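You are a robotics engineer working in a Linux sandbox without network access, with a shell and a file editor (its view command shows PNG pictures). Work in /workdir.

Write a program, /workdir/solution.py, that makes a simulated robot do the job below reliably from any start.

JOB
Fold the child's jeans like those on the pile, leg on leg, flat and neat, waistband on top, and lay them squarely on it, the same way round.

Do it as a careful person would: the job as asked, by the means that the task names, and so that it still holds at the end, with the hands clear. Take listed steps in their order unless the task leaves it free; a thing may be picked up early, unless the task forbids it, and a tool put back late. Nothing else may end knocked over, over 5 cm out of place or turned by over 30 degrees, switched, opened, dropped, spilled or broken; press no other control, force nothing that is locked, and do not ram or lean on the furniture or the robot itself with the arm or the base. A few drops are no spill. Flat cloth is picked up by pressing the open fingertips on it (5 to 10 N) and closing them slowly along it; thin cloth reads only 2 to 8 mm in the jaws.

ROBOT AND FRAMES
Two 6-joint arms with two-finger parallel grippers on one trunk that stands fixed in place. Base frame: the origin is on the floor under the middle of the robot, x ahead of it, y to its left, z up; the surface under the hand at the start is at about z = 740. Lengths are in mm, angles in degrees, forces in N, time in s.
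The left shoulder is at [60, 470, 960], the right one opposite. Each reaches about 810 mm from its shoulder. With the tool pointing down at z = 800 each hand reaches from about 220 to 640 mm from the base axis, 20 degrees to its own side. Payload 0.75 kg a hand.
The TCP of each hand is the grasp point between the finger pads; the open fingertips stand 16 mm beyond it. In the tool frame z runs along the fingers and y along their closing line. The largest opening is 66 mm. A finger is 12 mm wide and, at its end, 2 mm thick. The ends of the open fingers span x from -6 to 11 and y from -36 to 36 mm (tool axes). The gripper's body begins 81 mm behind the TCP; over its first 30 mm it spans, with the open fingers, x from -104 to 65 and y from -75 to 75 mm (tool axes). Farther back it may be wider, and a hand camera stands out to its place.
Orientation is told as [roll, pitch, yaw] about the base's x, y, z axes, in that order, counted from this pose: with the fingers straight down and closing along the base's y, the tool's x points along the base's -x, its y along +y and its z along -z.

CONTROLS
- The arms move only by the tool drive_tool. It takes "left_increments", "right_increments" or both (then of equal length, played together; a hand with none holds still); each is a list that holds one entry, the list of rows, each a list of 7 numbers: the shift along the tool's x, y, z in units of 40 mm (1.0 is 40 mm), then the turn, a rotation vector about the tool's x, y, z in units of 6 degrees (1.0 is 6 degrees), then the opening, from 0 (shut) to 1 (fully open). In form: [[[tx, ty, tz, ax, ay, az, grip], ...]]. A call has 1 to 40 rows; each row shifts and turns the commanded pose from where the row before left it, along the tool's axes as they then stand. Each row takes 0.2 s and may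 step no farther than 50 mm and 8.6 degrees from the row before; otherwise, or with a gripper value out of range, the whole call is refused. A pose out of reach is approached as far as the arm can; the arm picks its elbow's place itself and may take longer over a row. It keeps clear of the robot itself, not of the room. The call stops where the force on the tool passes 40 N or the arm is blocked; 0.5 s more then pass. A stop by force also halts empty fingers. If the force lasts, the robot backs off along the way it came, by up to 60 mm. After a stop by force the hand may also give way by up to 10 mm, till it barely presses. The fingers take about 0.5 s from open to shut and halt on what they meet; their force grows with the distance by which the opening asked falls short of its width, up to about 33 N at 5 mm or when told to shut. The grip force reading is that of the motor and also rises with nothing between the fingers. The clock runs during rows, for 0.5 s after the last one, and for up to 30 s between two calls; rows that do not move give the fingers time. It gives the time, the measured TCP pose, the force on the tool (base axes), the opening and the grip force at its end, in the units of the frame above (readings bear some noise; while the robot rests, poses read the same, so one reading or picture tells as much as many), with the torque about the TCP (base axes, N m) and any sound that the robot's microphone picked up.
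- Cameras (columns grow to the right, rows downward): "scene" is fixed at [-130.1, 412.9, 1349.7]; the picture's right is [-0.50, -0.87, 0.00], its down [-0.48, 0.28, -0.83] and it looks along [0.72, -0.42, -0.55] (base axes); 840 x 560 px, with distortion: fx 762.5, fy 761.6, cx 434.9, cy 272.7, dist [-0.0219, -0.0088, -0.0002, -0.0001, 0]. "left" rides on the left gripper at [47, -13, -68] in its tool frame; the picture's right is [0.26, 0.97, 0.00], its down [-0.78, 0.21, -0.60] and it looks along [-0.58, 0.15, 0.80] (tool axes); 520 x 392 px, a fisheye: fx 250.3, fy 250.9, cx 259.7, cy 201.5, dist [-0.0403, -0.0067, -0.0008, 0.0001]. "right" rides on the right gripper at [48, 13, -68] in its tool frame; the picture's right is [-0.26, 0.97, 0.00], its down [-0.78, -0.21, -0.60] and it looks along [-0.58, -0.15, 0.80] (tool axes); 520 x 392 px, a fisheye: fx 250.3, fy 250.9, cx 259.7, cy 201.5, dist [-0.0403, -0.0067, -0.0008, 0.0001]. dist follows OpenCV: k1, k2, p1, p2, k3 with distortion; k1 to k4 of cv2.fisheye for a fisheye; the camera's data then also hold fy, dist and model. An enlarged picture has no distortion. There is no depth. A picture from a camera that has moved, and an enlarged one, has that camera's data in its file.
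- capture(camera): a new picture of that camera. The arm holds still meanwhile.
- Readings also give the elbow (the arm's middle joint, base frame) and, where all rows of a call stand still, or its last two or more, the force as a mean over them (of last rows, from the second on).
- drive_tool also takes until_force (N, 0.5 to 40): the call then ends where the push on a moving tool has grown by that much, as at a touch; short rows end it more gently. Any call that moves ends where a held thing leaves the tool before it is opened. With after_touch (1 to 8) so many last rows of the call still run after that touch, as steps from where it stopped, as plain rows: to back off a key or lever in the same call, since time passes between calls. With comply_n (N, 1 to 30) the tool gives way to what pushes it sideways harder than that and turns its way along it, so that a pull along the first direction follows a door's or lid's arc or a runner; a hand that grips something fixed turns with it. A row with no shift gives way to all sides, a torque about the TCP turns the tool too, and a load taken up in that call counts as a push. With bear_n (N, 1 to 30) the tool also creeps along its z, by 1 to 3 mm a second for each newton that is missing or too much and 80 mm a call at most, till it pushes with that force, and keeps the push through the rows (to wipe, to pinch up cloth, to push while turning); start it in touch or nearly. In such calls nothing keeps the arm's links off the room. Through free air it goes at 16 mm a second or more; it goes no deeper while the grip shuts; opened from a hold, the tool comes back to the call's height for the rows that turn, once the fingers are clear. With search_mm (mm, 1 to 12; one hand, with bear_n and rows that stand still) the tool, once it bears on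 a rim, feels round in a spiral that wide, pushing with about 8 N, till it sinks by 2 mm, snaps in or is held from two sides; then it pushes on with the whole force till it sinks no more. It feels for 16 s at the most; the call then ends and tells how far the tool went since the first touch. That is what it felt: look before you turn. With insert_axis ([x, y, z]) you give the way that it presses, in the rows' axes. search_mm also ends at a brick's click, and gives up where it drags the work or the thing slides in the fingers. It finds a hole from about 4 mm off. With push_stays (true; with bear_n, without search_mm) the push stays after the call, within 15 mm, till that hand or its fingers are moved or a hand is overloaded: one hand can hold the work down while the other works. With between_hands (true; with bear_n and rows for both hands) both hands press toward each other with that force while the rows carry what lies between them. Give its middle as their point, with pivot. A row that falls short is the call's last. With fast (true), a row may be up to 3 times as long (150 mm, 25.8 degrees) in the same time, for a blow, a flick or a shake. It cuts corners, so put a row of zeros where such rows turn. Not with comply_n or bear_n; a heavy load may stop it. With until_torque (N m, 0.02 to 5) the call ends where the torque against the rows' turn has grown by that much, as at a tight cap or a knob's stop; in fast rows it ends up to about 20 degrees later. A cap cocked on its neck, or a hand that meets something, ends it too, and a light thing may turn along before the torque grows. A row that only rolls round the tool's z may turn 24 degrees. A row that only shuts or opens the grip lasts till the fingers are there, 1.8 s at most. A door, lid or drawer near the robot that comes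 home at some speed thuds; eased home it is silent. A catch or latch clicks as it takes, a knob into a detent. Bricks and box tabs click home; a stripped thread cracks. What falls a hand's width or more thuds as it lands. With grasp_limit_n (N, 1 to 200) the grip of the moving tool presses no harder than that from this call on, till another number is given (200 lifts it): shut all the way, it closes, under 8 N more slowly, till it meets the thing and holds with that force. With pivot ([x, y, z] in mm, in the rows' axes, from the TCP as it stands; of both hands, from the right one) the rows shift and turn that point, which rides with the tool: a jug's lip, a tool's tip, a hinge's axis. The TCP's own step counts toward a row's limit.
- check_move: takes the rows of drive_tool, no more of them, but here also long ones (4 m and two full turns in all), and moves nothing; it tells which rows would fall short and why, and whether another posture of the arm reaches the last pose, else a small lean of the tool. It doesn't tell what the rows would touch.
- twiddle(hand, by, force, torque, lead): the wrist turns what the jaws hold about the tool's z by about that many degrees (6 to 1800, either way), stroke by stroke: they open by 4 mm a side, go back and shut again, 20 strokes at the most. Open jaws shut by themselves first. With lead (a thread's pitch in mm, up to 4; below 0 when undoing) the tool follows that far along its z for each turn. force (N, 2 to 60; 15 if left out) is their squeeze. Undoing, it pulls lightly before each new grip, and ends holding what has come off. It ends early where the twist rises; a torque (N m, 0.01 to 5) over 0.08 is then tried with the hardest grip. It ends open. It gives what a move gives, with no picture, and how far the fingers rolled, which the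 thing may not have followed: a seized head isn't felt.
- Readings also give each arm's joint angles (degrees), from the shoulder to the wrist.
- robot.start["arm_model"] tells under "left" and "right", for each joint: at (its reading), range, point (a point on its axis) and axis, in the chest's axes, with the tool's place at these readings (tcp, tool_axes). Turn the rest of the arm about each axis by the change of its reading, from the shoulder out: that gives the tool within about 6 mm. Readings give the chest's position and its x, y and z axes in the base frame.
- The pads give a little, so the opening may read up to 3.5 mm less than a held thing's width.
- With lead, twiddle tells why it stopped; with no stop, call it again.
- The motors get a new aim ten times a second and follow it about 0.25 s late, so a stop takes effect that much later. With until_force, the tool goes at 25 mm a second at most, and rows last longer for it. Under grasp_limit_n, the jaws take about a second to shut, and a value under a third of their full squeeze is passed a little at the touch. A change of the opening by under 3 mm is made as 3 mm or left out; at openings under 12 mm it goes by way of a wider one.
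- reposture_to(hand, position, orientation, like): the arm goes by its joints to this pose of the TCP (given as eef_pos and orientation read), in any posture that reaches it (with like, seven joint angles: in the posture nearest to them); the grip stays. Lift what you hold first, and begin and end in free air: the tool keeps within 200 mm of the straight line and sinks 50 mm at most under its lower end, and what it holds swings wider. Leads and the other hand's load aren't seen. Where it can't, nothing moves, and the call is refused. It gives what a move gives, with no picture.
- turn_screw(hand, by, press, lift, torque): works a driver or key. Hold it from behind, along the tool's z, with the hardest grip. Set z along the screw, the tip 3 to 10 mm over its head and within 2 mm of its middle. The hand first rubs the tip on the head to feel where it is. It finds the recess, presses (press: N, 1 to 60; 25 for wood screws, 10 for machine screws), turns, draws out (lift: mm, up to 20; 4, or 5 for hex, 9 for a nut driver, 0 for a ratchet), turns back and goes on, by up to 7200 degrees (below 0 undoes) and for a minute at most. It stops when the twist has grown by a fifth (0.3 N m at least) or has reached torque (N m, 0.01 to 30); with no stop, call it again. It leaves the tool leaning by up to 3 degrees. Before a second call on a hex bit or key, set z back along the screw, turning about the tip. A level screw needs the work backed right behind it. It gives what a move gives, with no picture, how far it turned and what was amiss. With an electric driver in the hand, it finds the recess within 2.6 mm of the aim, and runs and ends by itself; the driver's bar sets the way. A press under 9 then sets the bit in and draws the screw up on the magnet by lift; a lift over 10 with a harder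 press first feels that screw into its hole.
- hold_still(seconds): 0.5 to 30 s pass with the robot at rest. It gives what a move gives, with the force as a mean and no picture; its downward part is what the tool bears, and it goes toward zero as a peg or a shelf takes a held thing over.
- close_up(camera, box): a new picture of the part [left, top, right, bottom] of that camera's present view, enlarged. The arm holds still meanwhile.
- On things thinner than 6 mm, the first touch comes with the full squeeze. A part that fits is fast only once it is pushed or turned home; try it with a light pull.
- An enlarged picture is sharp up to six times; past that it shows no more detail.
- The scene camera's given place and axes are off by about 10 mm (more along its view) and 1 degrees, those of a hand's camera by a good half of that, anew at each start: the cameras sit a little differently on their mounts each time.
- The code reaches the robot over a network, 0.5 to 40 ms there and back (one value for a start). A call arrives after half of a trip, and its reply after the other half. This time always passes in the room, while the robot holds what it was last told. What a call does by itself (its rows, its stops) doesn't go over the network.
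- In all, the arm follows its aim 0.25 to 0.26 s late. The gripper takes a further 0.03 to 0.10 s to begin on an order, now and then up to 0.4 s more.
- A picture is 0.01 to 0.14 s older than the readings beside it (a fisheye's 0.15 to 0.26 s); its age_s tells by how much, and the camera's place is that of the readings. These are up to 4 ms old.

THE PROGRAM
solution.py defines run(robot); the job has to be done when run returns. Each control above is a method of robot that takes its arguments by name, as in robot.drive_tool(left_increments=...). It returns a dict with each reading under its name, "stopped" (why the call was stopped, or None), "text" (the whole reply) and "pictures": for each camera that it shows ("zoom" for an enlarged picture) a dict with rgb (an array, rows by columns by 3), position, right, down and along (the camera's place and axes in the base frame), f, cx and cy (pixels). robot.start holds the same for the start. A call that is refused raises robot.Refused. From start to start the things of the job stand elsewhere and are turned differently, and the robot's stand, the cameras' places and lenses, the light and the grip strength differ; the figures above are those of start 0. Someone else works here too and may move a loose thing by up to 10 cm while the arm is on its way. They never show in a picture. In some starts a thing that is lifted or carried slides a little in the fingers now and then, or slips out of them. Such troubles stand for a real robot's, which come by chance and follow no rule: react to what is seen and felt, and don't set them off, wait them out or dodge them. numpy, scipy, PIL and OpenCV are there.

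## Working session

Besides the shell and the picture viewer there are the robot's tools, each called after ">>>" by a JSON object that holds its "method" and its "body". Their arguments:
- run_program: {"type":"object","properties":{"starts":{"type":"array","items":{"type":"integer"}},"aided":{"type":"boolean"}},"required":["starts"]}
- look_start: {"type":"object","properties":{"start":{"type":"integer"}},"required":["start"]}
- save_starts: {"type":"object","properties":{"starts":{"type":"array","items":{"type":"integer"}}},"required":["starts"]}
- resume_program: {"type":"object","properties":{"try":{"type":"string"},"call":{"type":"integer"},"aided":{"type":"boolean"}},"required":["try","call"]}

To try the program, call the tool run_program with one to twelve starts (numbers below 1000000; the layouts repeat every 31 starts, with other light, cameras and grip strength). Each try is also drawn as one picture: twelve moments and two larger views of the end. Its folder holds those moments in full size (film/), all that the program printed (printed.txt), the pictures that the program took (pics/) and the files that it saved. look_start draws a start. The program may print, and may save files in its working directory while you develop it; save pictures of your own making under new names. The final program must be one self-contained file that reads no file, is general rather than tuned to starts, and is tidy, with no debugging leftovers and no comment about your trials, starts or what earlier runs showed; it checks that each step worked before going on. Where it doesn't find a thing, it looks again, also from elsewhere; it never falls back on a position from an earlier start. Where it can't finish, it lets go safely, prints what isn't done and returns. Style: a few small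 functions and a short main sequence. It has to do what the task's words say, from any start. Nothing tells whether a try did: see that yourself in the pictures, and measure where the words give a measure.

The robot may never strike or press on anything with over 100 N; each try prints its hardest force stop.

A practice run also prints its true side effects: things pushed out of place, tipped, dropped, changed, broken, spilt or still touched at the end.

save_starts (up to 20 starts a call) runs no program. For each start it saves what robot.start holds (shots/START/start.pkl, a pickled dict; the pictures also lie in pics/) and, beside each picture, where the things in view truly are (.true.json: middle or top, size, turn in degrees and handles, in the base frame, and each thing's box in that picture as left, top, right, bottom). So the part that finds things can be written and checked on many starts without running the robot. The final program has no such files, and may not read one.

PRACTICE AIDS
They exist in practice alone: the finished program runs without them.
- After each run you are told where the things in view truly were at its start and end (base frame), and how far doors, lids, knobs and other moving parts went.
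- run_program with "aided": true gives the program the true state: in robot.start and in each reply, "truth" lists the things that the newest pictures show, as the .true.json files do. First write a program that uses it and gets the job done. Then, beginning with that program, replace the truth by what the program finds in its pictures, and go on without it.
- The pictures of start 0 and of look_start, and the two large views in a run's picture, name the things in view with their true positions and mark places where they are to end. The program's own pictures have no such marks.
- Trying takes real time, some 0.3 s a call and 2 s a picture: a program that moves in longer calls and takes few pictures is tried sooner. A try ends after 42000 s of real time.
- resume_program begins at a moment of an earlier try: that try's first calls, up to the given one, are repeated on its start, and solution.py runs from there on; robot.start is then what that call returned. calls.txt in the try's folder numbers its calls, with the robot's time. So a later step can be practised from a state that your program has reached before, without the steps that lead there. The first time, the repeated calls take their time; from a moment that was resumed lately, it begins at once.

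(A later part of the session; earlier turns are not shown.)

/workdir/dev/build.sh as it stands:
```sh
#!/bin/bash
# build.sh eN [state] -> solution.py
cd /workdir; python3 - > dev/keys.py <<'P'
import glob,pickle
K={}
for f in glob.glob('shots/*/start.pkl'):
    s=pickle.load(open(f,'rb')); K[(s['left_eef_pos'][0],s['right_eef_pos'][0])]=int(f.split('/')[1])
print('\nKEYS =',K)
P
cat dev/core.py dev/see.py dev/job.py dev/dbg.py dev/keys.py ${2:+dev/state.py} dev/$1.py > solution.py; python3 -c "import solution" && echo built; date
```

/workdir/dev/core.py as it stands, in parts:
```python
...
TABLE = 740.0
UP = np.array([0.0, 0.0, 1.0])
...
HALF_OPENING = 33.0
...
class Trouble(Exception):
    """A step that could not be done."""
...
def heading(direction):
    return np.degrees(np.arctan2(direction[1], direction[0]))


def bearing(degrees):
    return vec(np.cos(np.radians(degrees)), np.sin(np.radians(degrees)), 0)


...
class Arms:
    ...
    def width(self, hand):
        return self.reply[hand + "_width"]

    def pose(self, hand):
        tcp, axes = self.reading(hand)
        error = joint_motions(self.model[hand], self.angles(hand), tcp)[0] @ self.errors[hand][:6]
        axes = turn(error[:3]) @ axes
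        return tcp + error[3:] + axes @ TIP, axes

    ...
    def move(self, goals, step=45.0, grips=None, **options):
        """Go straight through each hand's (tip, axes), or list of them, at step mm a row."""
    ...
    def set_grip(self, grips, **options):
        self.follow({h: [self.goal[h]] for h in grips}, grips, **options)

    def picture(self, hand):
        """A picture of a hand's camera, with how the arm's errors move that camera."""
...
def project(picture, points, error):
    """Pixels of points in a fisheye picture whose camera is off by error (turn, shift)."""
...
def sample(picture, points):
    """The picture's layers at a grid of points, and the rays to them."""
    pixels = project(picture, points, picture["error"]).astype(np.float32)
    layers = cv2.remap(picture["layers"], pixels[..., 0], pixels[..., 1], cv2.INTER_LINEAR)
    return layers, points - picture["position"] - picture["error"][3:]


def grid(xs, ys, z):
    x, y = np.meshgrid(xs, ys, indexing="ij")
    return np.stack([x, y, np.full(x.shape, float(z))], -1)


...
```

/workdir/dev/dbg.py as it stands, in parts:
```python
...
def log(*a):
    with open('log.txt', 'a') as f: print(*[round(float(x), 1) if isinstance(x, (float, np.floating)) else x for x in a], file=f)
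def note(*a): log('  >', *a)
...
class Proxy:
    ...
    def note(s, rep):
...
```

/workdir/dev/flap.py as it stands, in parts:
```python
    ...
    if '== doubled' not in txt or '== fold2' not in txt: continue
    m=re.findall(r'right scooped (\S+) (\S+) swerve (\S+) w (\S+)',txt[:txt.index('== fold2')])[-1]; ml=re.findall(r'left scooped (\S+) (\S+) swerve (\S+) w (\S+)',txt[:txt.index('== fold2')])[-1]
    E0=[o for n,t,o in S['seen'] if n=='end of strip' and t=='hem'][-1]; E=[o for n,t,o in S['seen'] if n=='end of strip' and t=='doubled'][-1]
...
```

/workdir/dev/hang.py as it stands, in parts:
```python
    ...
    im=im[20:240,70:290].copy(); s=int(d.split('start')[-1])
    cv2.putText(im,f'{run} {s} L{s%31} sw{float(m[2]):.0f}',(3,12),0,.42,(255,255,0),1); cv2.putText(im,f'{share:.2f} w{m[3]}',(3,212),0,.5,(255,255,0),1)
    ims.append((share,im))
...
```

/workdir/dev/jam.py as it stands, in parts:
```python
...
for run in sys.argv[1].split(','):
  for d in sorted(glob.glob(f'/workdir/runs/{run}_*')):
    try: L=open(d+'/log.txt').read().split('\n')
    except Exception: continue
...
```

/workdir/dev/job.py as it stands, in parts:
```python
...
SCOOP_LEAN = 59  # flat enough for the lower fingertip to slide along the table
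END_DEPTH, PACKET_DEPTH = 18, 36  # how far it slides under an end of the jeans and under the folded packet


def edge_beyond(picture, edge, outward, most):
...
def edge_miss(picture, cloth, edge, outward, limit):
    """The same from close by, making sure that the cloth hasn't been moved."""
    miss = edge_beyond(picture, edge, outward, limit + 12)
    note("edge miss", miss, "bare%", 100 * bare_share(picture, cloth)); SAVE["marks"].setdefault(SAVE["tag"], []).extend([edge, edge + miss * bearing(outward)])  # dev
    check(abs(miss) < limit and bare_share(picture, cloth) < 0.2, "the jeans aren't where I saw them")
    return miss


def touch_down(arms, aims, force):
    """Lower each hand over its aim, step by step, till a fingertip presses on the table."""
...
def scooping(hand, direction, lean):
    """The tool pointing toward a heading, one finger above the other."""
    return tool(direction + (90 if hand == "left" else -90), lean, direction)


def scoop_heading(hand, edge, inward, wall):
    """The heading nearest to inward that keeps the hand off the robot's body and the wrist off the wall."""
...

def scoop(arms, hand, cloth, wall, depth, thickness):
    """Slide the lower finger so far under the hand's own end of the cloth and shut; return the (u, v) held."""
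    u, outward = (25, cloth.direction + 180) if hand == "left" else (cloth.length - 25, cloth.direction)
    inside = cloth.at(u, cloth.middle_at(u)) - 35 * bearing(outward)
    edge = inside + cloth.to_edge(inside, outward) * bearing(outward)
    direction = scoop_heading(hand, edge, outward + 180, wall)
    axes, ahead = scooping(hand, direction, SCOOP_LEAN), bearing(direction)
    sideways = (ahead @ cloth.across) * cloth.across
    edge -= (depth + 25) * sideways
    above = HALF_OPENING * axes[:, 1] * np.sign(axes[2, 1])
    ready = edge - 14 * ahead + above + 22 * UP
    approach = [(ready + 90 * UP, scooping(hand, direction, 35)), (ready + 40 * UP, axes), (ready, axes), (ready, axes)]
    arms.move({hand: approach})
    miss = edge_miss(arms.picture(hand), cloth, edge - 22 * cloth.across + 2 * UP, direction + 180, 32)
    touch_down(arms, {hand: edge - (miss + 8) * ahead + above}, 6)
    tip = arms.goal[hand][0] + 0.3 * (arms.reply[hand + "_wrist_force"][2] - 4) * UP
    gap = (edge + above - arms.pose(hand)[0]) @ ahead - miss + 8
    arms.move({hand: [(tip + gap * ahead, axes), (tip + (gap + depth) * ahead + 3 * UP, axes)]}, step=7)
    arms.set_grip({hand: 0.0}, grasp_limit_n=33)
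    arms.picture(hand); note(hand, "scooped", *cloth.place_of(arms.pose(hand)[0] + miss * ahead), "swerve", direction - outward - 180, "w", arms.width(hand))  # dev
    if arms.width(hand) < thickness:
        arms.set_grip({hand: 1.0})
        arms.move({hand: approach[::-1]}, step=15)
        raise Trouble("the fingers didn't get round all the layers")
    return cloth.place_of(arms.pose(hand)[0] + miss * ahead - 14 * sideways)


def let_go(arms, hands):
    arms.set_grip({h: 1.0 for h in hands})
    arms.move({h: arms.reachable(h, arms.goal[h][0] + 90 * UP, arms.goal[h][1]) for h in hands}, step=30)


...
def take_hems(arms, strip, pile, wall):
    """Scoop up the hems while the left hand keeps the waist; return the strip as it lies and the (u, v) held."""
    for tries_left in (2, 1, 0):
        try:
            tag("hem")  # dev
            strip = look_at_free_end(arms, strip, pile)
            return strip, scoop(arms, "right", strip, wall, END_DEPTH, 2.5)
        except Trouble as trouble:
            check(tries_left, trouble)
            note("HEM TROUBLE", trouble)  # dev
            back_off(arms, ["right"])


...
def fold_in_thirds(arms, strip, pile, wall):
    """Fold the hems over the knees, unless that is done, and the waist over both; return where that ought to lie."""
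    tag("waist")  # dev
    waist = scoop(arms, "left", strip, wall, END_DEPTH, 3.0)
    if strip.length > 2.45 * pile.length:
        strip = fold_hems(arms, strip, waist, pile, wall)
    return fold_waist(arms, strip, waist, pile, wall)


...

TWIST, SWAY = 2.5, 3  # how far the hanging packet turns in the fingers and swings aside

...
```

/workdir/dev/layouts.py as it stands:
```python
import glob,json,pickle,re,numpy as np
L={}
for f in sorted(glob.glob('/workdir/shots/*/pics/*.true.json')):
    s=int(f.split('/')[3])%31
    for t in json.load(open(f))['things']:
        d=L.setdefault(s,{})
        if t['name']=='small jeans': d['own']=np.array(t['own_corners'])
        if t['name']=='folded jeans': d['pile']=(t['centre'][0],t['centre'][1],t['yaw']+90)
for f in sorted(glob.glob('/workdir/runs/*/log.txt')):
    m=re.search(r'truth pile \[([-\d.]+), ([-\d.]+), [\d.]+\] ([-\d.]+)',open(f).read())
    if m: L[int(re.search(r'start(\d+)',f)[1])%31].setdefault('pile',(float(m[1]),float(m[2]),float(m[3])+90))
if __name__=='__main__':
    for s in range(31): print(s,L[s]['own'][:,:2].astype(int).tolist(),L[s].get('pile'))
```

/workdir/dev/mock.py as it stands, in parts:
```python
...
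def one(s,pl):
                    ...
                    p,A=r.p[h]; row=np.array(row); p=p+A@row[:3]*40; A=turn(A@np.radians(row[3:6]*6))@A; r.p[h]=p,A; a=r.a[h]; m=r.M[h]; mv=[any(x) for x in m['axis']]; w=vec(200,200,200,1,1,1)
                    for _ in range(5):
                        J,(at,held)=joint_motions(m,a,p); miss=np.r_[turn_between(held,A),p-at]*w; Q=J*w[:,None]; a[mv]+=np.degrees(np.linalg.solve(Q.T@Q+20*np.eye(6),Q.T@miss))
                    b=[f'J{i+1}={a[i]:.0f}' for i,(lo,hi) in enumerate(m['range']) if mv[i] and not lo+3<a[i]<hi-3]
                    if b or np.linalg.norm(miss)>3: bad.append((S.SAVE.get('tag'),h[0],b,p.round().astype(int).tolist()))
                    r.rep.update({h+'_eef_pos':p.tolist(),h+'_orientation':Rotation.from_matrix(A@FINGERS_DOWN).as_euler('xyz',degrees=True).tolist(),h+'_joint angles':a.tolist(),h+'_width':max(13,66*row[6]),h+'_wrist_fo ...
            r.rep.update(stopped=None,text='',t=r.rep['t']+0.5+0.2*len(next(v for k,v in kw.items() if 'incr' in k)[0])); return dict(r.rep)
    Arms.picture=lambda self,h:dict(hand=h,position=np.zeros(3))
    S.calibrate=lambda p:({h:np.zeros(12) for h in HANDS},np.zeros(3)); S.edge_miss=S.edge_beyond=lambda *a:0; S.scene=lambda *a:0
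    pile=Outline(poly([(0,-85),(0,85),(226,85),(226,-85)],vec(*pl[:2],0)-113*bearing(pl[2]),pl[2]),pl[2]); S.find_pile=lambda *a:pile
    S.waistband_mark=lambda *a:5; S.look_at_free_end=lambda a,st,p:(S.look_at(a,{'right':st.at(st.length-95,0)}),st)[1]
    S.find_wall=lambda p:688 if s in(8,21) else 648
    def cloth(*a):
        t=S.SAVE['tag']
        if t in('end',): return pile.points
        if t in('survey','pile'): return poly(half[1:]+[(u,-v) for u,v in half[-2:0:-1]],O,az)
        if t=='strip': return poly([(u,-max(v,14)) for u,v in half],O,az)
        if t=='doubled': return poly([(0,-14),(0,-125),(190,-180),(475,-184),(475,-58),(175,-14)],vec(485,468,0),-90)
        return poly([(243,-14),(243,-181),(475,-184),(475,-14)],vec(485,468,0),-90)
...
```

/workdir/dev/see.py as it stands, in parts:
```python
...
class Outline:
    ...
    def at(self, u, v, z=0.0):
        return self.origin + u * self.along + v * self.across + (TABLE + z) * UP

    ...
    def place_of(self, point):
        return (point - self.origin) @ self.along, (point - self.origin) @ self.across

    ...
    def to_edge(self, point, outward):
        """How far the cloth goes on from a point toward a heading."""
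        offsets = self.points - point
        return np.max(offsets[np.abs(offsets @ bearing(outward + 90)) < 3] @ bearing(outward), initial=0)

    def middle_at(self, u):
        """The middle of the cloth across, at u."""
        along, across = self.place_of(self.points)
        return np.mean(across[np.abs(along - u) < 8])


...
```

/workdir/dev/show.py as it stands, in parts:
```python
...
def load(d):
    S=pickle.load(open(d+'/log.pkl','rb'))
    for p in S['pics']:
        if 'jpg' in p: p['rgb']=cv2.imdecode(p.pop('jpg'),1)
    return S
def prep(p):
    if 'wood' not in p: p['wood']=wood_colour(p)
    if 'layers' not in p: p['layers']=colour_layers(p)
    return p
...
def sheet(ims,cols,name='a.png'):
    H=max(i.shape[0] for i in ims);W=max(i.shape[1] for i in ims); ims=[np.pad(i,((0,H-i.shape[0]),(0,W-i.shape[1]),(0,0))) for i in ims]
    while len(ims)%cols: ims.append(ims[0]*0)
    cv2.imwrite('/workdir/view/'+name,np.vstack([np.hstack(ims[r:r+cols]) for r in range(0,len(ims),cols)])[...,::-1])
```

```bash
cd /workdir; python3 dev/jam.py 022,023,025,026,027,028,030,033,036,038,040,041 waist | tr -d '[],' | awk 'NR==1 || $3<340' | sort -k16 -n | awk '{for(i=1;i<=NF;i++) printf "%7s",$i; print ""}'
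```

```text
     28   2023    324    484    764    9.0    3.0   65.3  769.0    4.0   -6.4  769.0    4.0   -9.0   65.8 -104.8    3.9    5.0    3.2    8.0
     27   2007    296    424    765   12.0    6.0   64.5  771.0    5.0    1.4  772.0    0.0   -1.2   65.7  -96.7    0.3    6.0   -5.8   23.0
     23     23    301    429    767   10.0    3.0   65.0  771.0    5.0    2.7  772.0   -1.0   -2.2   65.8  -93.5    4.9    4.0    0.4   23.0
     28   2021    312    432    762   12.0    2.0   64.7  768.0    5.0   -5.2  768.0    6.0  -10.1   65.5  -91.6    0.9    6.0   -1.9    6.0
     22     26    305    385    765   13.0    5.0   64.4  772.0    6.0    0.0  773.0   -1.0   -2.0   65.8  -90.0    1.0    7.0   -3.0   26.0
     22      6    305    426    764   11.0    3.0   64.8  770.0    5.0   -3.0  770.0    4.0  -10.0   66.0  -90.0    1.0    6.0   -2.0    6.0
     23     28    308    406    766   12.0    4.0   65.1  772.0    5.0   -4.0  772.0    3.0   -8.0   65.8  -90.0    1.0    6.0   -3.0   28.0
     25      6    307    427    764   11.0    3.0   64.8  770.0    5.0   -3.0  770.0    2.0   -7.0   65.6  -90.0    2.0    6.0   -2.0    6.0
     26     26    307    383    765    8.0    2.0   65.5  772.0    4.0   -3.0  772.0    2.0   -5.0   65.8  -90.0    1.0    7.0   -5.0   26.0
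     28   2012    303    405    767   11.0    3.0   65.1  772.0    5.0   -2.0  772.0    2.0   -6.0   65.9  -90.0    1.0    5.0   -4.0   28.0
     27   2010    313    381    770   10.0    4.0   65.5  771.0    5.0   -1.1  772.0   -2.0   -0.9   65.9  -88.4   -0.1    1.0   -4.1   26.0
     23     25    291    381    767   12.0    2.0   65.0  773.0    5.0    1.1  773.0   -3.0   -2.9   65.8  -88.3    2.1    6.0   -4.1   25.0
     27   2009    294    383    766   10.0    3.0   65.2  772.0    5.0    1.2  773.0   -2.0   -1.9   66.1  -88.2    4.0    6.0   -2.2   25.0
     27   2006    334    419    764    6.0    3.0   65.3  771.0    4.0   -1.6  771.0    1.0   -5.9   65.3  -86.6    3.1    7.0   -1.1   22.0
     38    242    286    381    766   13.0    1.0   64.5  773.0    6.0    2.4  774.0    0.0   -0.8   65.9  -86.6    2.5    7.0   -5.1   25.0
     28   2018    328    463    763    8.0    4.0   65.1  769.0    5.0    0.6  770.0   -1.0   -1.9   65.5  -83.5    4.2    6.0   -1.6    3.0
     36    189    327    461    763    6.0    3.0   65.5  769.0    4.0   -3.4  769.0    2.0   -3.9   65.8  -83.5    3.2    6.0    1.6    3.0
     26      3    330    455    764    9.0    2.0   65.3  769.0    5.0   -2.5  770.0    1.0   -6.7   65.5  -83.3    3.2    5.0   -1.6    3.0
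     38    224    305    405    769    7.0    4.0   65.5  769.0    4.0   -1.9  770.0   -2.0   -2.6   66.0  -83.3    0.6    0.0   -0.7    7.0
     40    317    296    406    764    7.0    4.0   65.5  769.0    3.0  -11.9  769.0    1.0    0.0   65.5  -83.3    4.3    5.0    0.6    7.0
     40    317    305    404    764   10.0    5.0   64.8  768.0    5.0   -2.6  769.0    1.0   -4.7   65.5  -83.1    0.6    4.0   -2.5    7.0
     28   2022    301    400    764    7.0    3.0   65.9  769.0    4.0   -0.2  769.0   -1.0   -2.7   65.9  -82.9    2.4    5.0   -0.5    7.0
     38    224    300    409    762   10.0    6.0   65.0  769.0    5.0  -18.0  769.0    1.0    2.0   65.8  -81.9    4.1    7.0   -3.8    7.0
     41    224    301    412    762   12.0    5.0   64.3  769.0    6.0  -23.1  770.0    1.0    2.1   65.5  -81.9    4.4    7.0   -0.6    7.0
     22     16    294    399    769   14.0    4.0   64.9  771.0    6.0   -0.7  772.0   -2.0   -1.7   65.7  -81.6    1.7    2.0   -4.8   16.0
     22      7    299    399    762   17.0    3.0   64.4  769.0    7.0    1.6  770.0   -3.0   -1.5   65.9  -81.6    2.4    7.0   -6.1    7.0
     41    224    307    408    765   13.0    4.0   64.6  768.0    6.0   -1.0  769.0   -1.0   -2.4   66.0  -81.6    0.6    3.0   -2.6    7.0
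     41    317    306    401    765    7.0    5.0   65.5  770.0    4.0    0.7  770.0   -3.0   -1.7   65.8  -81.6    3.3    5.0   -1.6    7.0
     22      3    328    457    765    7.0    3.0   65.5  769.0    4.0   -2.4  770.0    2.0   -6.6   65.7  -81.4    3.3    4.0   -1.9    3.0
     25     16    294    400    769   15.0    4.0   64.7  773.0    6.0    0.3  773.0   -3.0   -1.5   65.7  -81.4    1.7    4.0   -6.1   16.0
     27   2000    289    405    764   12.0    5.0   65.2  771.0    6.0    3.0  772.0   -1.0   -2.5   65.9  -81.4    4.6    7.0   -3.9   16.0
     38    233    289    407    765    8.0    5.0   65.7  770.0    5.0    2.1  771.0   -2.0   -2.7   66.0  -81.1    3.6    5.0   -1.8   16.0
  waist    run  start   goal     Fz prevFz     w0     z0   rise    lag      z     Fz     Fa      w   head   lag0  offz0    Fa0      L
```

```bash
cd /workdir/dev; cat > hangw.py <<'P'
# hangw.py RUNS : is the bottom layer left on the table after the waist scoop?
from show import *
import re
exec(open('see.py').read())
ims=[]
for run in sys.argv[1].split(','):
  for d in sorted(glob.glob(f'/workdir/runs/{run}_*'),key=lambda d:int(d.split('start')[-1])):
    try: S=pickle.load(open(d+'/log.pkl','rb'))
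    except Exception: continue
    txt=open(d+'/log.txt').read()
    if '== hem' not in txt: continue
    m=re.findall(r'left scooped (\S+) (\S+) swerve (\S+) w (\S+)',txt)[-1]
    p=[p for p in S['pics'] if p['tag']=='waist'][-1]; p['rgb']=cv2.imdecode(p.pop('jpg'),1); prep(p)
    tip,axes=p['tip']; ahead=axes[:,2]*[1,1,0]; ahead/=np.linalg.norm(ahead); side=axes[:,0]*[1,1,0]; side/=np.linalg.norm(side)
    a,b,_=np.moveaxis(grid(np.arange(-22,-11),np.arange(3,14),0),-1,0)
    P=tip*[1,1,0]+(TABLE+1)*UP+a[...,None]*ahead+b[...,None]*side
    L=sample(p,P)[0]; share=L[...,0].mean()
    im=(np.clip(p['rgb']/np.percentile(p['rgb'],96),0,1)**0.7*235).astype(np.uint8)
    px=project(p,P,p['error']); 
    for q in (px[0,0],px[0,-1],px[-1,0],px[-1,-1]): cv2.circle(im,tuple(q.astype(int).tolist()),2,(255,0,0),-1)
    im=im[20:240,220:440].copy(); s=int(d.split('start')[-1])
    cv2.putText(im,f'{run} {s} L{s%31} sw{float(m[2]):.0f}',(3,12),0,.42,(255,255,0),1); cv2.putText(im,f'{share:.2f} w{m[3]}',(3,212),0,.5,(255,255,0),1)
    ims.append((share,im))
print([round(float(s),2) for s in sorted(s for s,_ in ims)])
ims=[i for _,i in sorted(ims,key=lambda t:t[0])]
sheet(ims[:-27:max(1,(len(ims)-27)//9)][:9]+ims[-27:],9)
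P
python3 hangw.py 027,028,036,038,040,041
```

```text
[0.0, 0.0, 0.0, 0.0, 0.0, 0.0, 0.0, 0.0, 0.0, 0.0, 0.0, 0.0, 0.0, 0.0, 0.0, 0.0, 0.0, 0.0, 0.0, 0.0, 0.0, 0.0, 0.0, 0.0, 0.0, 0.0, 0.0, 0.0, 0.0, 0.0, 0.0, 0.0, 0.0, 0.0, 0.0, 0.0, 0.0, 0.0, 0.0, 0.0, 0.0, 0.0, 0.0, 0.0, 0.0, 0.0, 0.0, 0.0, 0.0, 0.0, 0.0, 0.0, 0.0, 0.0, 0.0, 0.0, 0.0, 0.0, 0.0, 0.0, 0.0, 0.0, 0.0, 0.0, 0.0, 0.0, 0.0, 0.0, 0.0, 0.01, 0.03, 0.95]
```

View /workdir/view/a.png

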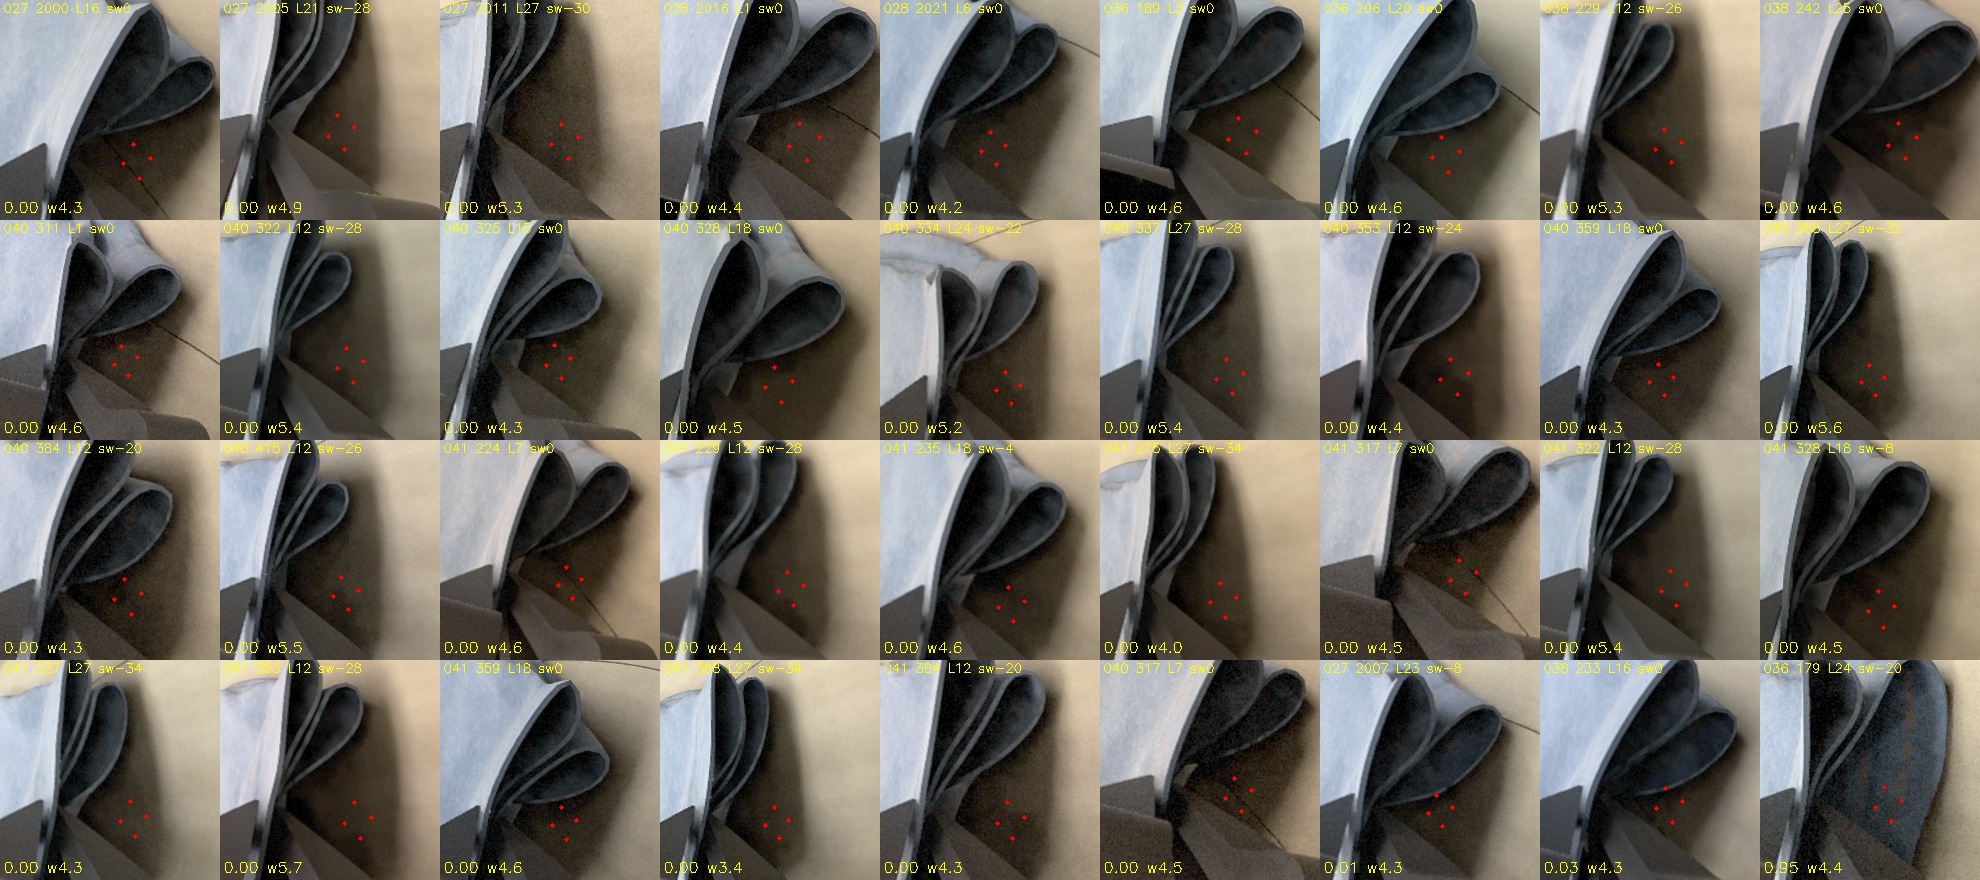

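```bash
cd /workdir/dev; cp job.py job_038.py; python3 - <<'P'
s=open('job.py').read()
old=s[s.index('def scoop(arms, hand, cloth, wall, depth, thickness):'):s.index('def let_go(arms, hands):')]
new='''def draw_back(arms, hand, depth):
    """Open a hand that has scooped so deep and take it out from under the cloth."""
    tip, axes = arms.goal[hand]
    tip = tip - (depth + 22) * bearing(heading(axes[:, 2])) + 22 * UP
    arms.set_grip({hand: 1.0})
    arms.move({hand: [(tip, axes), (tip + 40 * UP, axes)]}, step=15)


def scoop(arms, hand, cloth, wall, depth, thickness):
    """Slide the lower finger so far under the hand's own end of the cloth and shut; return the (u, v) held."""
    u, outward = (25, cloth.direction + 180) if hand == "left" else (cloth.length - 25, cloth.direction)
    inside = cloth.at(u, cloth.middle_at(u)) - 35 * bearing(outward)
    edge = inside + cloth.to_edge(inside, outward) * bearing(outward)
    direction = scoop_heading(hand, edge, outward + 180, wall)
    axes, ahead = scooping(hand, direction, SCOOP_LEAN), bearing(direction)
    sideways = (ahead @ cloth.across) * cloth.across
    edge -= (depth + 25) * sideways
    above = HALF_OPENING * axes[:, 1] * np.sign(axes[2, 1])
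    ready = edge - 14 * ahead + above + 22 * UP
    approach = [(ready + 90 * UP, scooping(hand, direction, 35)), (ready + 40 * UP, axes), (ready, axes), (ready, axes)]
    arms.move({hand: approach})
    miss = edge_miss(arms.picture(hand), cloth, edge - 22 * cloth.across + 2 * UP, direction + 180, 32)
    touch_down(arms, {hand: edge - (miss + 8) * ahead + above}, 6)
    tip = arms.goal[hand][0] + (0.3 * (arms.reply[hand + "_wrist_force"][2] - 4) + SAG[hand]) * UP
    gap = (edge + above - arms.pose(hand)[0]) @ ahead - miss + 8
    way = [tip + gap * ahead, tip + (gap + depth) * ahead + (3 + SAG[hand]) * UP]
    arms.move({hand: [(point, axes) for point in way]}, step=7)
    arms.set_grip({hand: 0.0}, grasp_limit_n=33)
    arms.picture(hand); note(hand, "scooped", *cloth.place_of(arms.pose(hand)[0] + miss * ahead), "swerve", direction - outward - 180, "w", arms.width(hand))  # dev
    if arms.width(hand) < thickness:
        draw_back(arms, hand, depth)
        raise Trouble("the fingers didn't get round all the layers")
    return cloth.place_of(arms.pose(hand)[0] + miss * ahead - 14 * sideways)


def layer_left_behind(arms, hand):
    """Whether cloth still lies on the table under the shut fingers."""
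    tip, axes = arms.pose(hand)
    ahead, aside = bearing(heading(axes[:, 2])), bearing(heading(axes[:, 0]))
    points = tip * [1, 1, 0] + grid(range(-22, -11), range(3, 14), TABLE + 1) @ [ahead, aside, UP]
    return sample(arms.picture(hand), points)[0][..., 0].mean() > 0.4


def scoop_end(arms, hand, strip, wall, thickness):
    """Scoop up the hand's end of the strip, anew if its lowest layer stays behind; return the (u, v) held."""
    for _ in range(4):
        held = scoop(arms, hand, strip, wall, END_DEPTH, thickness)
        if not layer_left_behind(arms, hand):
            return held
        note("LAYER LEFT")  # dev
        draw_back(arms, hand, END_DEPTH)
    return scoop(arms, hand, strip, wall, END_DEPTH, thickness)


'''
s=s.replace(old,new)
s=s.replace('scoop(arms, "right", strip, wall, END_DEPTH, 2.5)','scoop_end(arms, "right", strip, wall, 2.5)').replace('scoop(arms, "left", strip, wall, END_DEPTH, 3.0)','scoop_end(arms, "left", strip, wall, 3.0)')
s=s.replace('''and under the folded packet
''','''and under the folded packet
SAG = {"left": 1.5, "right": 0.0}  # how far each arm sinks as it slides
''')
s=s.replace('TWIST, SWAY = 2.5, 3','TWIST, SWAY = 2.5, 6')
open('job.py','w').write(s)
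P
diff job_038.py job.py | head -90; sed -i 's/S.calibrate=lambda/S.layer_left_behind=lambda *a,n=[0]:n.__setitem__(0,n[0]+1) or n[0]%2; S.calibrate=lambda/' mock.py; ./build.sh e0; python3 mock.py 7,12,15,18 2>&1 | cut -c1-260
```

```text
107a108
> SAG = {"left": 1.5, "right": 0.0}  # how far each arm sinks as it slides
200a202,209
> def draw_back(arms, hand, depth):
>     """Open a hand that has scooped so deep and take it out from under the cloth."""
>     tip, axes = arms.goal[hand]
>     tip = tip - (depth + 22) * bearing(heading(axes[:, 2])) + 22 * UP
>     arms.set_grip({hand: 1.0})
>     arms.move({hand: [(tip, axes), (tip + 40 * UP, axes)]}, step=15)
> 
> 
216c225
<     tip = arms.goal[hand][0] + 0.3 * (arms.reply[hand + "_wrist_force"][2] - 4) * UP
---
>     tip = arms.goal[hand][0] + (0.3 * (arms.reply[hand + "_wrist_force"][2] - 4) + SAG[hand]) * UP
218c227,228
<     arms.move({hand: [(tip + gap * ahead, axes), (tip + (gap + depth) * ahead + 3 * UP, axes)]}, step=7)
---
>     way = [tip + gap * ahead, tip + (gap + depth) * ahead + (3 + SAG[hand]) * UP]
>     arms.move({hand: [(point, axes) for point in way]}, step=7)
222,223c232
<         arms.set_grip({hand: 1.0})
<         arms.move({hand: approach[::-1]}, step=15)
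---
>         draw_back(arms, hand, depth)
227a237,255
> def layer_left_behind(arms, hand):
>     """Whether cloth still lies on the table under the shut fingers."""
>     tip, axes = arms.pose(hand)
>     ahead, aside = bearing(heading(axes[:, 2])), bearing(heading(axes[:, 0]))
>     points = tip * [1, 1, 0] + grid(range(-22, -11), range(3, 14), TABLE + 1) @ [ahead, aside, UP]
>     return sample(arms.picture(hand), points)[0][..., 0].mean() > 0.4
> 
> 
> def scoop_end(arms, hand, strip, wall, thickness):
>     """Scoop up the hand's end of the strip, anew if its lowest layer stays behind; return the (u, v) held."""
>     for _ in range(4):
>         held = scoop(arms, hand, strip, wall, END_DEPTH, thickness)
>         if not layer_left_behind(arms, hand):
>             return held
>         note("LAYER LEFT")  # dev
>         draw_back(arms, hand, END_DEPTH)
>     return scoop(arms, hand, strip, wall, END_DEPTH, thickness)
> 
> 
361c389
<             return strip, scoop(arms, "right", strip, wall, END_DEPTH, 2.5)
---
>             return strip, scoop_end(arms, "right", strip, wall, 2.5)
403c431
<     waist = scoop(arms, "left", strip, wall, END_DEPTH, 3.0)
---
>     waist = scoop_end(arms, "left", strip, wall, 3.0)
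411c439
< TWIST, SWAY = 2.5, 3  # how far the hanging packet turns in the fingers and swings aside
---
> TWIST, SWAY = 2.5, 6  # how far the hanging packet turns in the fingers and swings aside
built
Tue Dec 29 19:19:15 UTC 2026
['> left back 0.0 turn 0.0 lean 0.0', '> right back 0.0 turn 0.0 lean 25.0', '> left back 0.0 turn 0.0 lean 0.0', '> right back 0.0 turn 0.0 lean 25.0']
7 (403, -388, 27) t t=148.9 []
['> left back 0.0 turn 0.0 lean 0.0', '> right back 0.0 turn 0.0 lean 0.0', '> left back 0.0 turn 0.0 lean 0.0', '> right back 0.0 turn 0.0 lean 0.0']
12 (473, -412, 19) t t=149.3 []
['> left back 0.0 turn 30.0 lean 41.0', '> right back 20.0 turn -5.0 lean 32.0', '> left back 0.0 turn 30.0 lean 41.0', '> right back 20.0 turn -5.0 lean 32.0']
15 (557, -367, -10) t t=147.5 [('pinch1', 'l', ['J2=68'], [727, 345, 759])]
['> left back 0.0 turn 0.0 lean 0.0', '> right back 0.0 turn 10.0 lean 0.0', '> left back 0.0 turn 0.0 lean 0.0', '> right back 0.0 turn 10.0 lean 0.0']
18 (500, -401, 29) t t=146.9 []
```

>>> {"method": "run_program", "body": {"starts": [224,317,255,286,322,229,353,328,359,297,368,275], "aided": true}}

```text
start 224: the program ran to its end; ended at 155 s after 130 calls; force stops 0; side effects: none; picture: runs/042_start224/film.png
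truly, at the start (base frame, mm): small jeans middle [413.0, 95.0, 744.0], its own corners (two of the hem, then the upper outer ends) [[283.0, -252.0, 749.0], [653.0, -188.0, 749.0], [484.0, 436.0, 748.0], [236.0, 393.0, 751.0]], the middle of its top edge [358.0, 415.0, 742.0], 100% lying open; pitcher middle [753.0, 510.0, 825.0], turned -99.0 degrees
truly, at the end (base frame, mm): small jeans middle [420.0, -384.0, 806.0], its own corners (two of the hem, then the upper outer ends) [[414.0, -459.0, 817.0], [400.0, -458.0, 804.0], [519.0, -357.0, 820.0], [512.0, -373.0, 836.0]], the middle of its top edge [468.0, -264.0, 816.0], 24% lying open; folded jeans middle [403.0, -388.0, 779.0], turned -63.0 degrees; folded jeans middle [399.0, -397.0, 753.0], turned -65.0 degrees; soap bar middle [762.0, -510.0, 754.0], turned -88.0 degrees
Done

start 317: the program ran to its end; ended at 153 s after 130 calls; force stops 0; side effects: none; picture: runs/042_start317/film.png
truly, at the start (base frame, mm): small jeans middle [413.0, 95.0, 744.0], its own corners (two of the hem, then the upper outer ends) [[283.0, -252.0, 749.0], [653.0, -188.0, 749.0], [484.0, 436.0, 748.0], [236.0, 393.0, 751.0]], the middle of its top edge [358.0, 415.0, 742.0], 100% lying open; folded jeans middle [403.0, -388.0, 779.0], turned -63.0 degrees; folded jeans middle [399.0, -397.0, 753.0], turned -65.0 degrees
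truly, at the end (base frame, mm): small jeans middle [414.0, -386.0, 806.0], its own corners (two of the hem, then the upper outer ends) [[402.0, -469.0, 821.0], [400.0, -466.0, 806.0], [514.0, -345.0, 824.0], [508.0, -369.0, 836.0]], the middle of its top edge [461.0, -262.0, 818.0], 24% lying open; folded jeans middle [403.0, -388.0, 779.0], turned -63.0 degrees; folded jeans middle [399.0, -397.0, 753.0], turned -65.0 degrees
Done

start 255: the program ran to its end; ended at 156 s after 131 calls; force stops 0; side effects: none; picture: runs/042_start255/film.png
truly, at the start (base frame, mm): small jeans middle [413.0, 95.0, 744.0], its own corners (two of the hem, then the upper outer ends) [[283.0, -252.0, 749.0], [653.0, -188.0, 749.0], [484.0, 436.0, 748.0], [236.0, 393.0, 751.0]], the middle of its top edge [358.0, 415.0, 742.0], 100% lying open; pitcher middle [753.0, 510.0, 825.0], turned -99.0 degrees; folded jeans middle [403.0, -388.0, 779.0], turned -63.0 degrees
truly, at the end (base frame, mm): small jeans middle [414.0, -386.0, 806.0], its own corners (two of the hem, then the upper outer ends) [[412.0, -460.0, 821.0], [404.0, -462.0, 805.0], [514.0, -353.0, 821.0], [507.0, -373.0, 834.0]], the middle of its top edge [461.0, -265.0, 817.0], 24% lying open; folded jeans middle [403.0, -388.0, 779.0], turned -63.0 degrees; folded jeans middle [399.0, -397.0, 753.0], turned -65.0 degrees
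Done

start 286: the program ran to its end; ended at 154 s after 130 calls; force stops 0; side effects: none; picture: runs/042_start286/film.png
truly, at the start (base frame, mm): small jeans middle [413.0, 95.0, 744.0], its own corners (two of the hem, then the upper outer ends) [[283.0, -252.0, 749.0], [653.0, -188.0, 749.0], [484.0, 436.0, 748.0], [236.0, 393.0, 751.0]], the middle of its top edge [358.0, 415.0, 742.0], 100% lying open; folded jeans middle [403.0, -388.0, 779.0], turned -63.0 degrees; folded jeans middle [399.0, -397.0, 753.0], turned -65.0 degrees
truly, at the end (base frame, mm): small jeans middle [414.0, -385.0, 806.0], its own corners (two of the hem, then the upper outer ends) [[408.0, -466.0, 821.0], [401.0, -465.0, 807.0], [512.0, -352.0, 820.0], [507.0, -373.0, 833.0]], the middle of its top edge [461.0, -265.0, 818.0], 24% lying open; folded jeans middle [403.0, -388.0, 779.0], turned -63.0 degrees; folded jeans middle [399.0, -397.0, 753.0], turned -65.0 degrees
Done

start 322: the program ran to its end; ended at 177 s after 152 calls; force stops 0; side effects: none; picture: runs/042_start322/film.png
truly, at the start (base frame, mm): small jeans middle [408.0, 134.0, 744.0], its own corners (two of the hem, then the upper outer ends) [[180.0, -158.0, 749.0], [553.0, -207.0, 749.0], [576.0, 440.0, 748.0], [326.0, 471.0, 751.0]], the middle of its top edge [449.0, 457.0, 742.0], 100% lying open; folded jeans middle [478.0, -403.0, 779.0], turned -68.0 degrees; pitcher middle [753.0, 510.0, 825.0], turned -99.0 degrees; folded jeans middle [473.0, -412.0, 753.0], turned -71.0 degrees
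truly, at the end (base frame, mm): small jeans middle [490.0, -399.0, 806.0], its own corners (two of the hem, then the upper outer ends) [[488.0, -489.0, 822.0], [483.0, -492.0, 806.0], [594.0, -367.0, 826.0], [584.0, -386.0, 838.0]], the middle of its top edge [548.0, -279.0, 819.0], 25% lying open; folded jeans middle [478.0, -403.0, 779.0], turned -68.0 degrees; folded jeans middle [473.0, -412.0, 753.0], turned -71.0 degrees; soap bar middle [762.0, -510.0, 754.0], turned -88.0 degrees
Done

start 229: the program ran to its end; ended at 154 s after 129 calls; force stops 0; side effects: none; picture: runs/042_start229/film.png
truly, at the start (base frame, mm): small jeans middle [408.0, 134.0, 744.0], its own corners (two of the hem, then the upper outer ends) [[180.0, -158.0, 749.0], [553.0, -207.0, 749.0], [576.0, 440.0, 748.0], [326.0, 471.0, 751.0]], the middle of its top edge [449.0, 457.0, 742.0], 100% lying open; folded jeans middle [478.0, -403.0, 779.0], turned -68.0 degrees; folded jeans middle [473.0, -412.0, 753.0], turned -71.0 degrees; pitcher middle [753.0, 510.0, 825.0], turned -99.0 degrees
truly, at the end (base frame, mm): small jeans middle [486.0, -397.0, 806.0], its own corners (two of the hem, then the upper outer ends) [[477.0, -482.0, 817.0], [477.0, -488.0, 803.0], [591.0, -371.0, 824.0], [579.0, -385.0, 834.0]], the middle of its top edge [541.0, -274.0, 813.0], 25% lying open; folded jeans middle [478.0, -403.0, 779.0], turned -68.0 degrees; folded jeans middle [473.0, -412.0, 753.0], turned -71.0 degrees; soap bar middle [762.0, -510.0, 754.0], turned -88.0 degrees
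Done

start 353: the program ran to its end; ended at 152 s after 129 calls; force stops 0; side effects: none; picture: runs/042_start353/film.png
truly, at the start (base frame, mm): small jeans middle [408.0, 134.0, 744.0], its own corners (two of the hem, then the upper outer ends) [[180.0, -159.0, 749.0], [553.0, -207.0, 749.0], [576.0, 439.0, 748.0], [327.0, 471.0, 751.0]], the middle of its top edge [449.0, 456.0, 742.0], 100% lying open
truly, at the end (base frame, mm): small jeans middle [485.0, -402.0, 806.0], its own corners (two of the hem, then the upper outer ends) [[479.0, -487.0, 817.0], [467.0, -483.0, 804.0], [586.0, -377.0, 823.0], [577.0, -390.0, 835.0]], the middle of its top edge [537.0, -282.0, 815.0], 24% lying open; folded jeans middle [478.0, -403.0, 779.0], turned -68.0 degrees; folded jeans middle [473.0, -412.0, 753.0], turned -71.0 degrees; soap bar middle [762.0, -510.0, 754.0], turned -88.0 degrees
Done

start 328: the program ran to its end; ended at 153 s after 129 calls; force stops 0; side effects: none; picture: runs/042_start328/film.png
truly, at the start (base frame, mm): small jeans middle [414.0, 101.0, 744.0], its own corners (two of the hem, then the upper outer ends) [[188.0, -193.0, 749.0], [560.0, -239.0, 749.0], [580.0, 407.0, 748.0], [331.0, 438.0, 751.0]], the middle of its top edge [454.0, 424.0, 742.0], 100% lying open; folded jeans middle [500.0, -401.0, 779.0], turned -61.0 degrees
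truly, at the end (base frame, mm): small jeans middle [510.0, -399.0, 806.0], its own corners (two of the hem, then the upper outer ends) [[522.0, -496.0, 817.0], [510.0, -489.0, 798.0], [605.0, -356.0, 824.0], [600.0, -381.0, 835.0]], the middle of its top edge [550.0, -274.0, 819.0], 25% lying open; folded jeans middle [500.0, -401.0, 779.0], turned -61.0 degrees; folded jeans middle [497.0, -410.0, 753.0], turned -64.0 degrees; soap bar middle [762.0, -510.0, 754.0], turned -88.0 degrees
Done

start 359: the program ran to its end; ended at 167 s after 139 calls; force stops 0; side effects: none; picture: runs/042_start359/film.png
truly, at the start (base frame, mm): small jeans middle [414.0, 101.0, 744.0], its own corners (two of the hem, then the upper outer ends) [[188.0, -193.0, 749.0], [560.0, -239.0, 749.0], [580.0, 407.0, 748.0], [331.0, 438.0, 751.0]], the middle of its top edge [454.0, 424.0, 742.0], 100% lying open
truly, at the end (base frame, mm): small jeans middle [511.0, -401.0, 806.0], its own corners (two of the hem, then the upper outer ends) [[505.0, -486.0, 815.0], [497.0, -490.0, 803.0], [621.0, -372.0, 826.0], [605.0, -373.0, 840.0]], the middle of its top edge [561.0, -270.0, 806.0], 24% lying open; folded jeans middle [500.0, -401.0, 779.0], turned -62.0 degrees; folded jeans middle [496.0, -410.0, 753.0], turned -64.0 degrees; soap bar middle [762.0, -510.0, 754.0], turned -88.0 degrees
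Done

start 297: the program ran to its end; ended at 157 s after 129 calls; force stops 0; side effects: none; picture: runs/042_start297/film.png
truly, at the start (base frame, mm): small jeans middle [414.0, 101.0, 744.0], its own corners (two of the hem, then the upper outer ends) [[188.0, -193.0, 749.0], [560.0, -239.0, 749.0], [580.0, 407.0, 748.0], [331.0, 438.0, 751.0]], the middle of its top edge [454.0, 424.0, 742.0], 100% lying open; pitcher middle [753.0, 510.0, 825.0], turned -99.0 degrees; folded jeans middle [500.0, -401.0, 779.0], turned -62.0 degrees
truly, at the end (base frame, mm): small jeans middle [513.0, -402.0, 806.0], its own corners (two of the hem, then the upper outer ends) [[515.0, -482.0, 814.0], [509.0, -481.0, 802.0], [618.0, -368.0, 825.0], [603.0, -377.0, 837.0]], the middle of its top edge [554.0, -271.0, 808.0], 24% lying open; folded jeans middle [500.0, -401.0, 779.0], turned -62.0 degrees; folded jeans middle [496.0, -410.0, 753.0], turned -64.0 degrees; soap bar middle [762.0, -510.0, 754.0], turned -88.0 degrees
Done

start 368: the program ran to its end; ended at 185 s after 154 calls; force stops 0; side effects: none; picture: runs/042_start368/film.png
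truly, at the start (base frame, mm): small jeans middle [404.0, 141.0, 744.0], its own corners (two of the hem, then the upper outer ends) [[184.0, -157.0, 749.0], [558.0, -196.0, 749.0], [564.0, 451.0, 748.0], [314.0, 476.0, 751.0]], the middle of its top edge [437.0, 464.0, 742.0], 100% lying open; pitcher middle [753.0, 510.0, 825.0], turned -99.0 degrees; folded jeans middle [372.0, -398.0, 779.0], turned -80.0 degrees; folded jeans middle [364.0, -405.0, 753.0], turned -83.0 degrees
truly, at the end (base frame, mm): small jeans middle [385.0, -401.0, 806.0], its own corners (two of the hem, then the upper outer ends) [[351.0, -483.0, 821.0], [352.0, -479.0, 803.0], [488.0, -390.0, 822.0], [472.0, -414.0, 830.0]], the middle of its top edge [458.0, -299.0, 819.0], 24% lying open; folded jeans middle [372.0, -398.0, 779.0], turned -80.0 degrees; folded jeans middle [364.0, -405.0, 753.0], turned -83.0 degrees
Done

start 275: the program ran to its end; ended at 165 s after 140 calls; force stops 0; side effects: none; picture: runs/042_start275/film.png
truly, at the start (base frame, mm): small jeans middle [404.0, 141.0, 744.0], its own corners (two of the hem, then the upper outer ends) [[184.0, -157.0, 749.0], [558.0, -196.0, 749.0], [564.0, 451.0, 748.0], [314.0, 476.0, 751.0]], the middle of its top edge [437.0, 465.0, 742.0], 100% lying open; folded jeans middle [372.0, -398.0, 779.0], turned -80.0 degrees
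truly, at the end (base frame, mm): small jeans middle [382.0, -402.0, 806.0], its own corners (two of the hem, then the upper outer ends) [[360.0, -499.0, 821.0], [356.0, -489.0, 800.0], [487.0, -377.0, 821.0], [477.0, -411.0, 826.0]], the middle of its top edge [459.0, -300.0, 822.0], 25% lying open; folded jeans middle [372.0, -398.0, 779.0], turned -80.0 degrees; folded jeans middle [364.0, -405.0, 753.0], turned -83.0 degrees
Done
```

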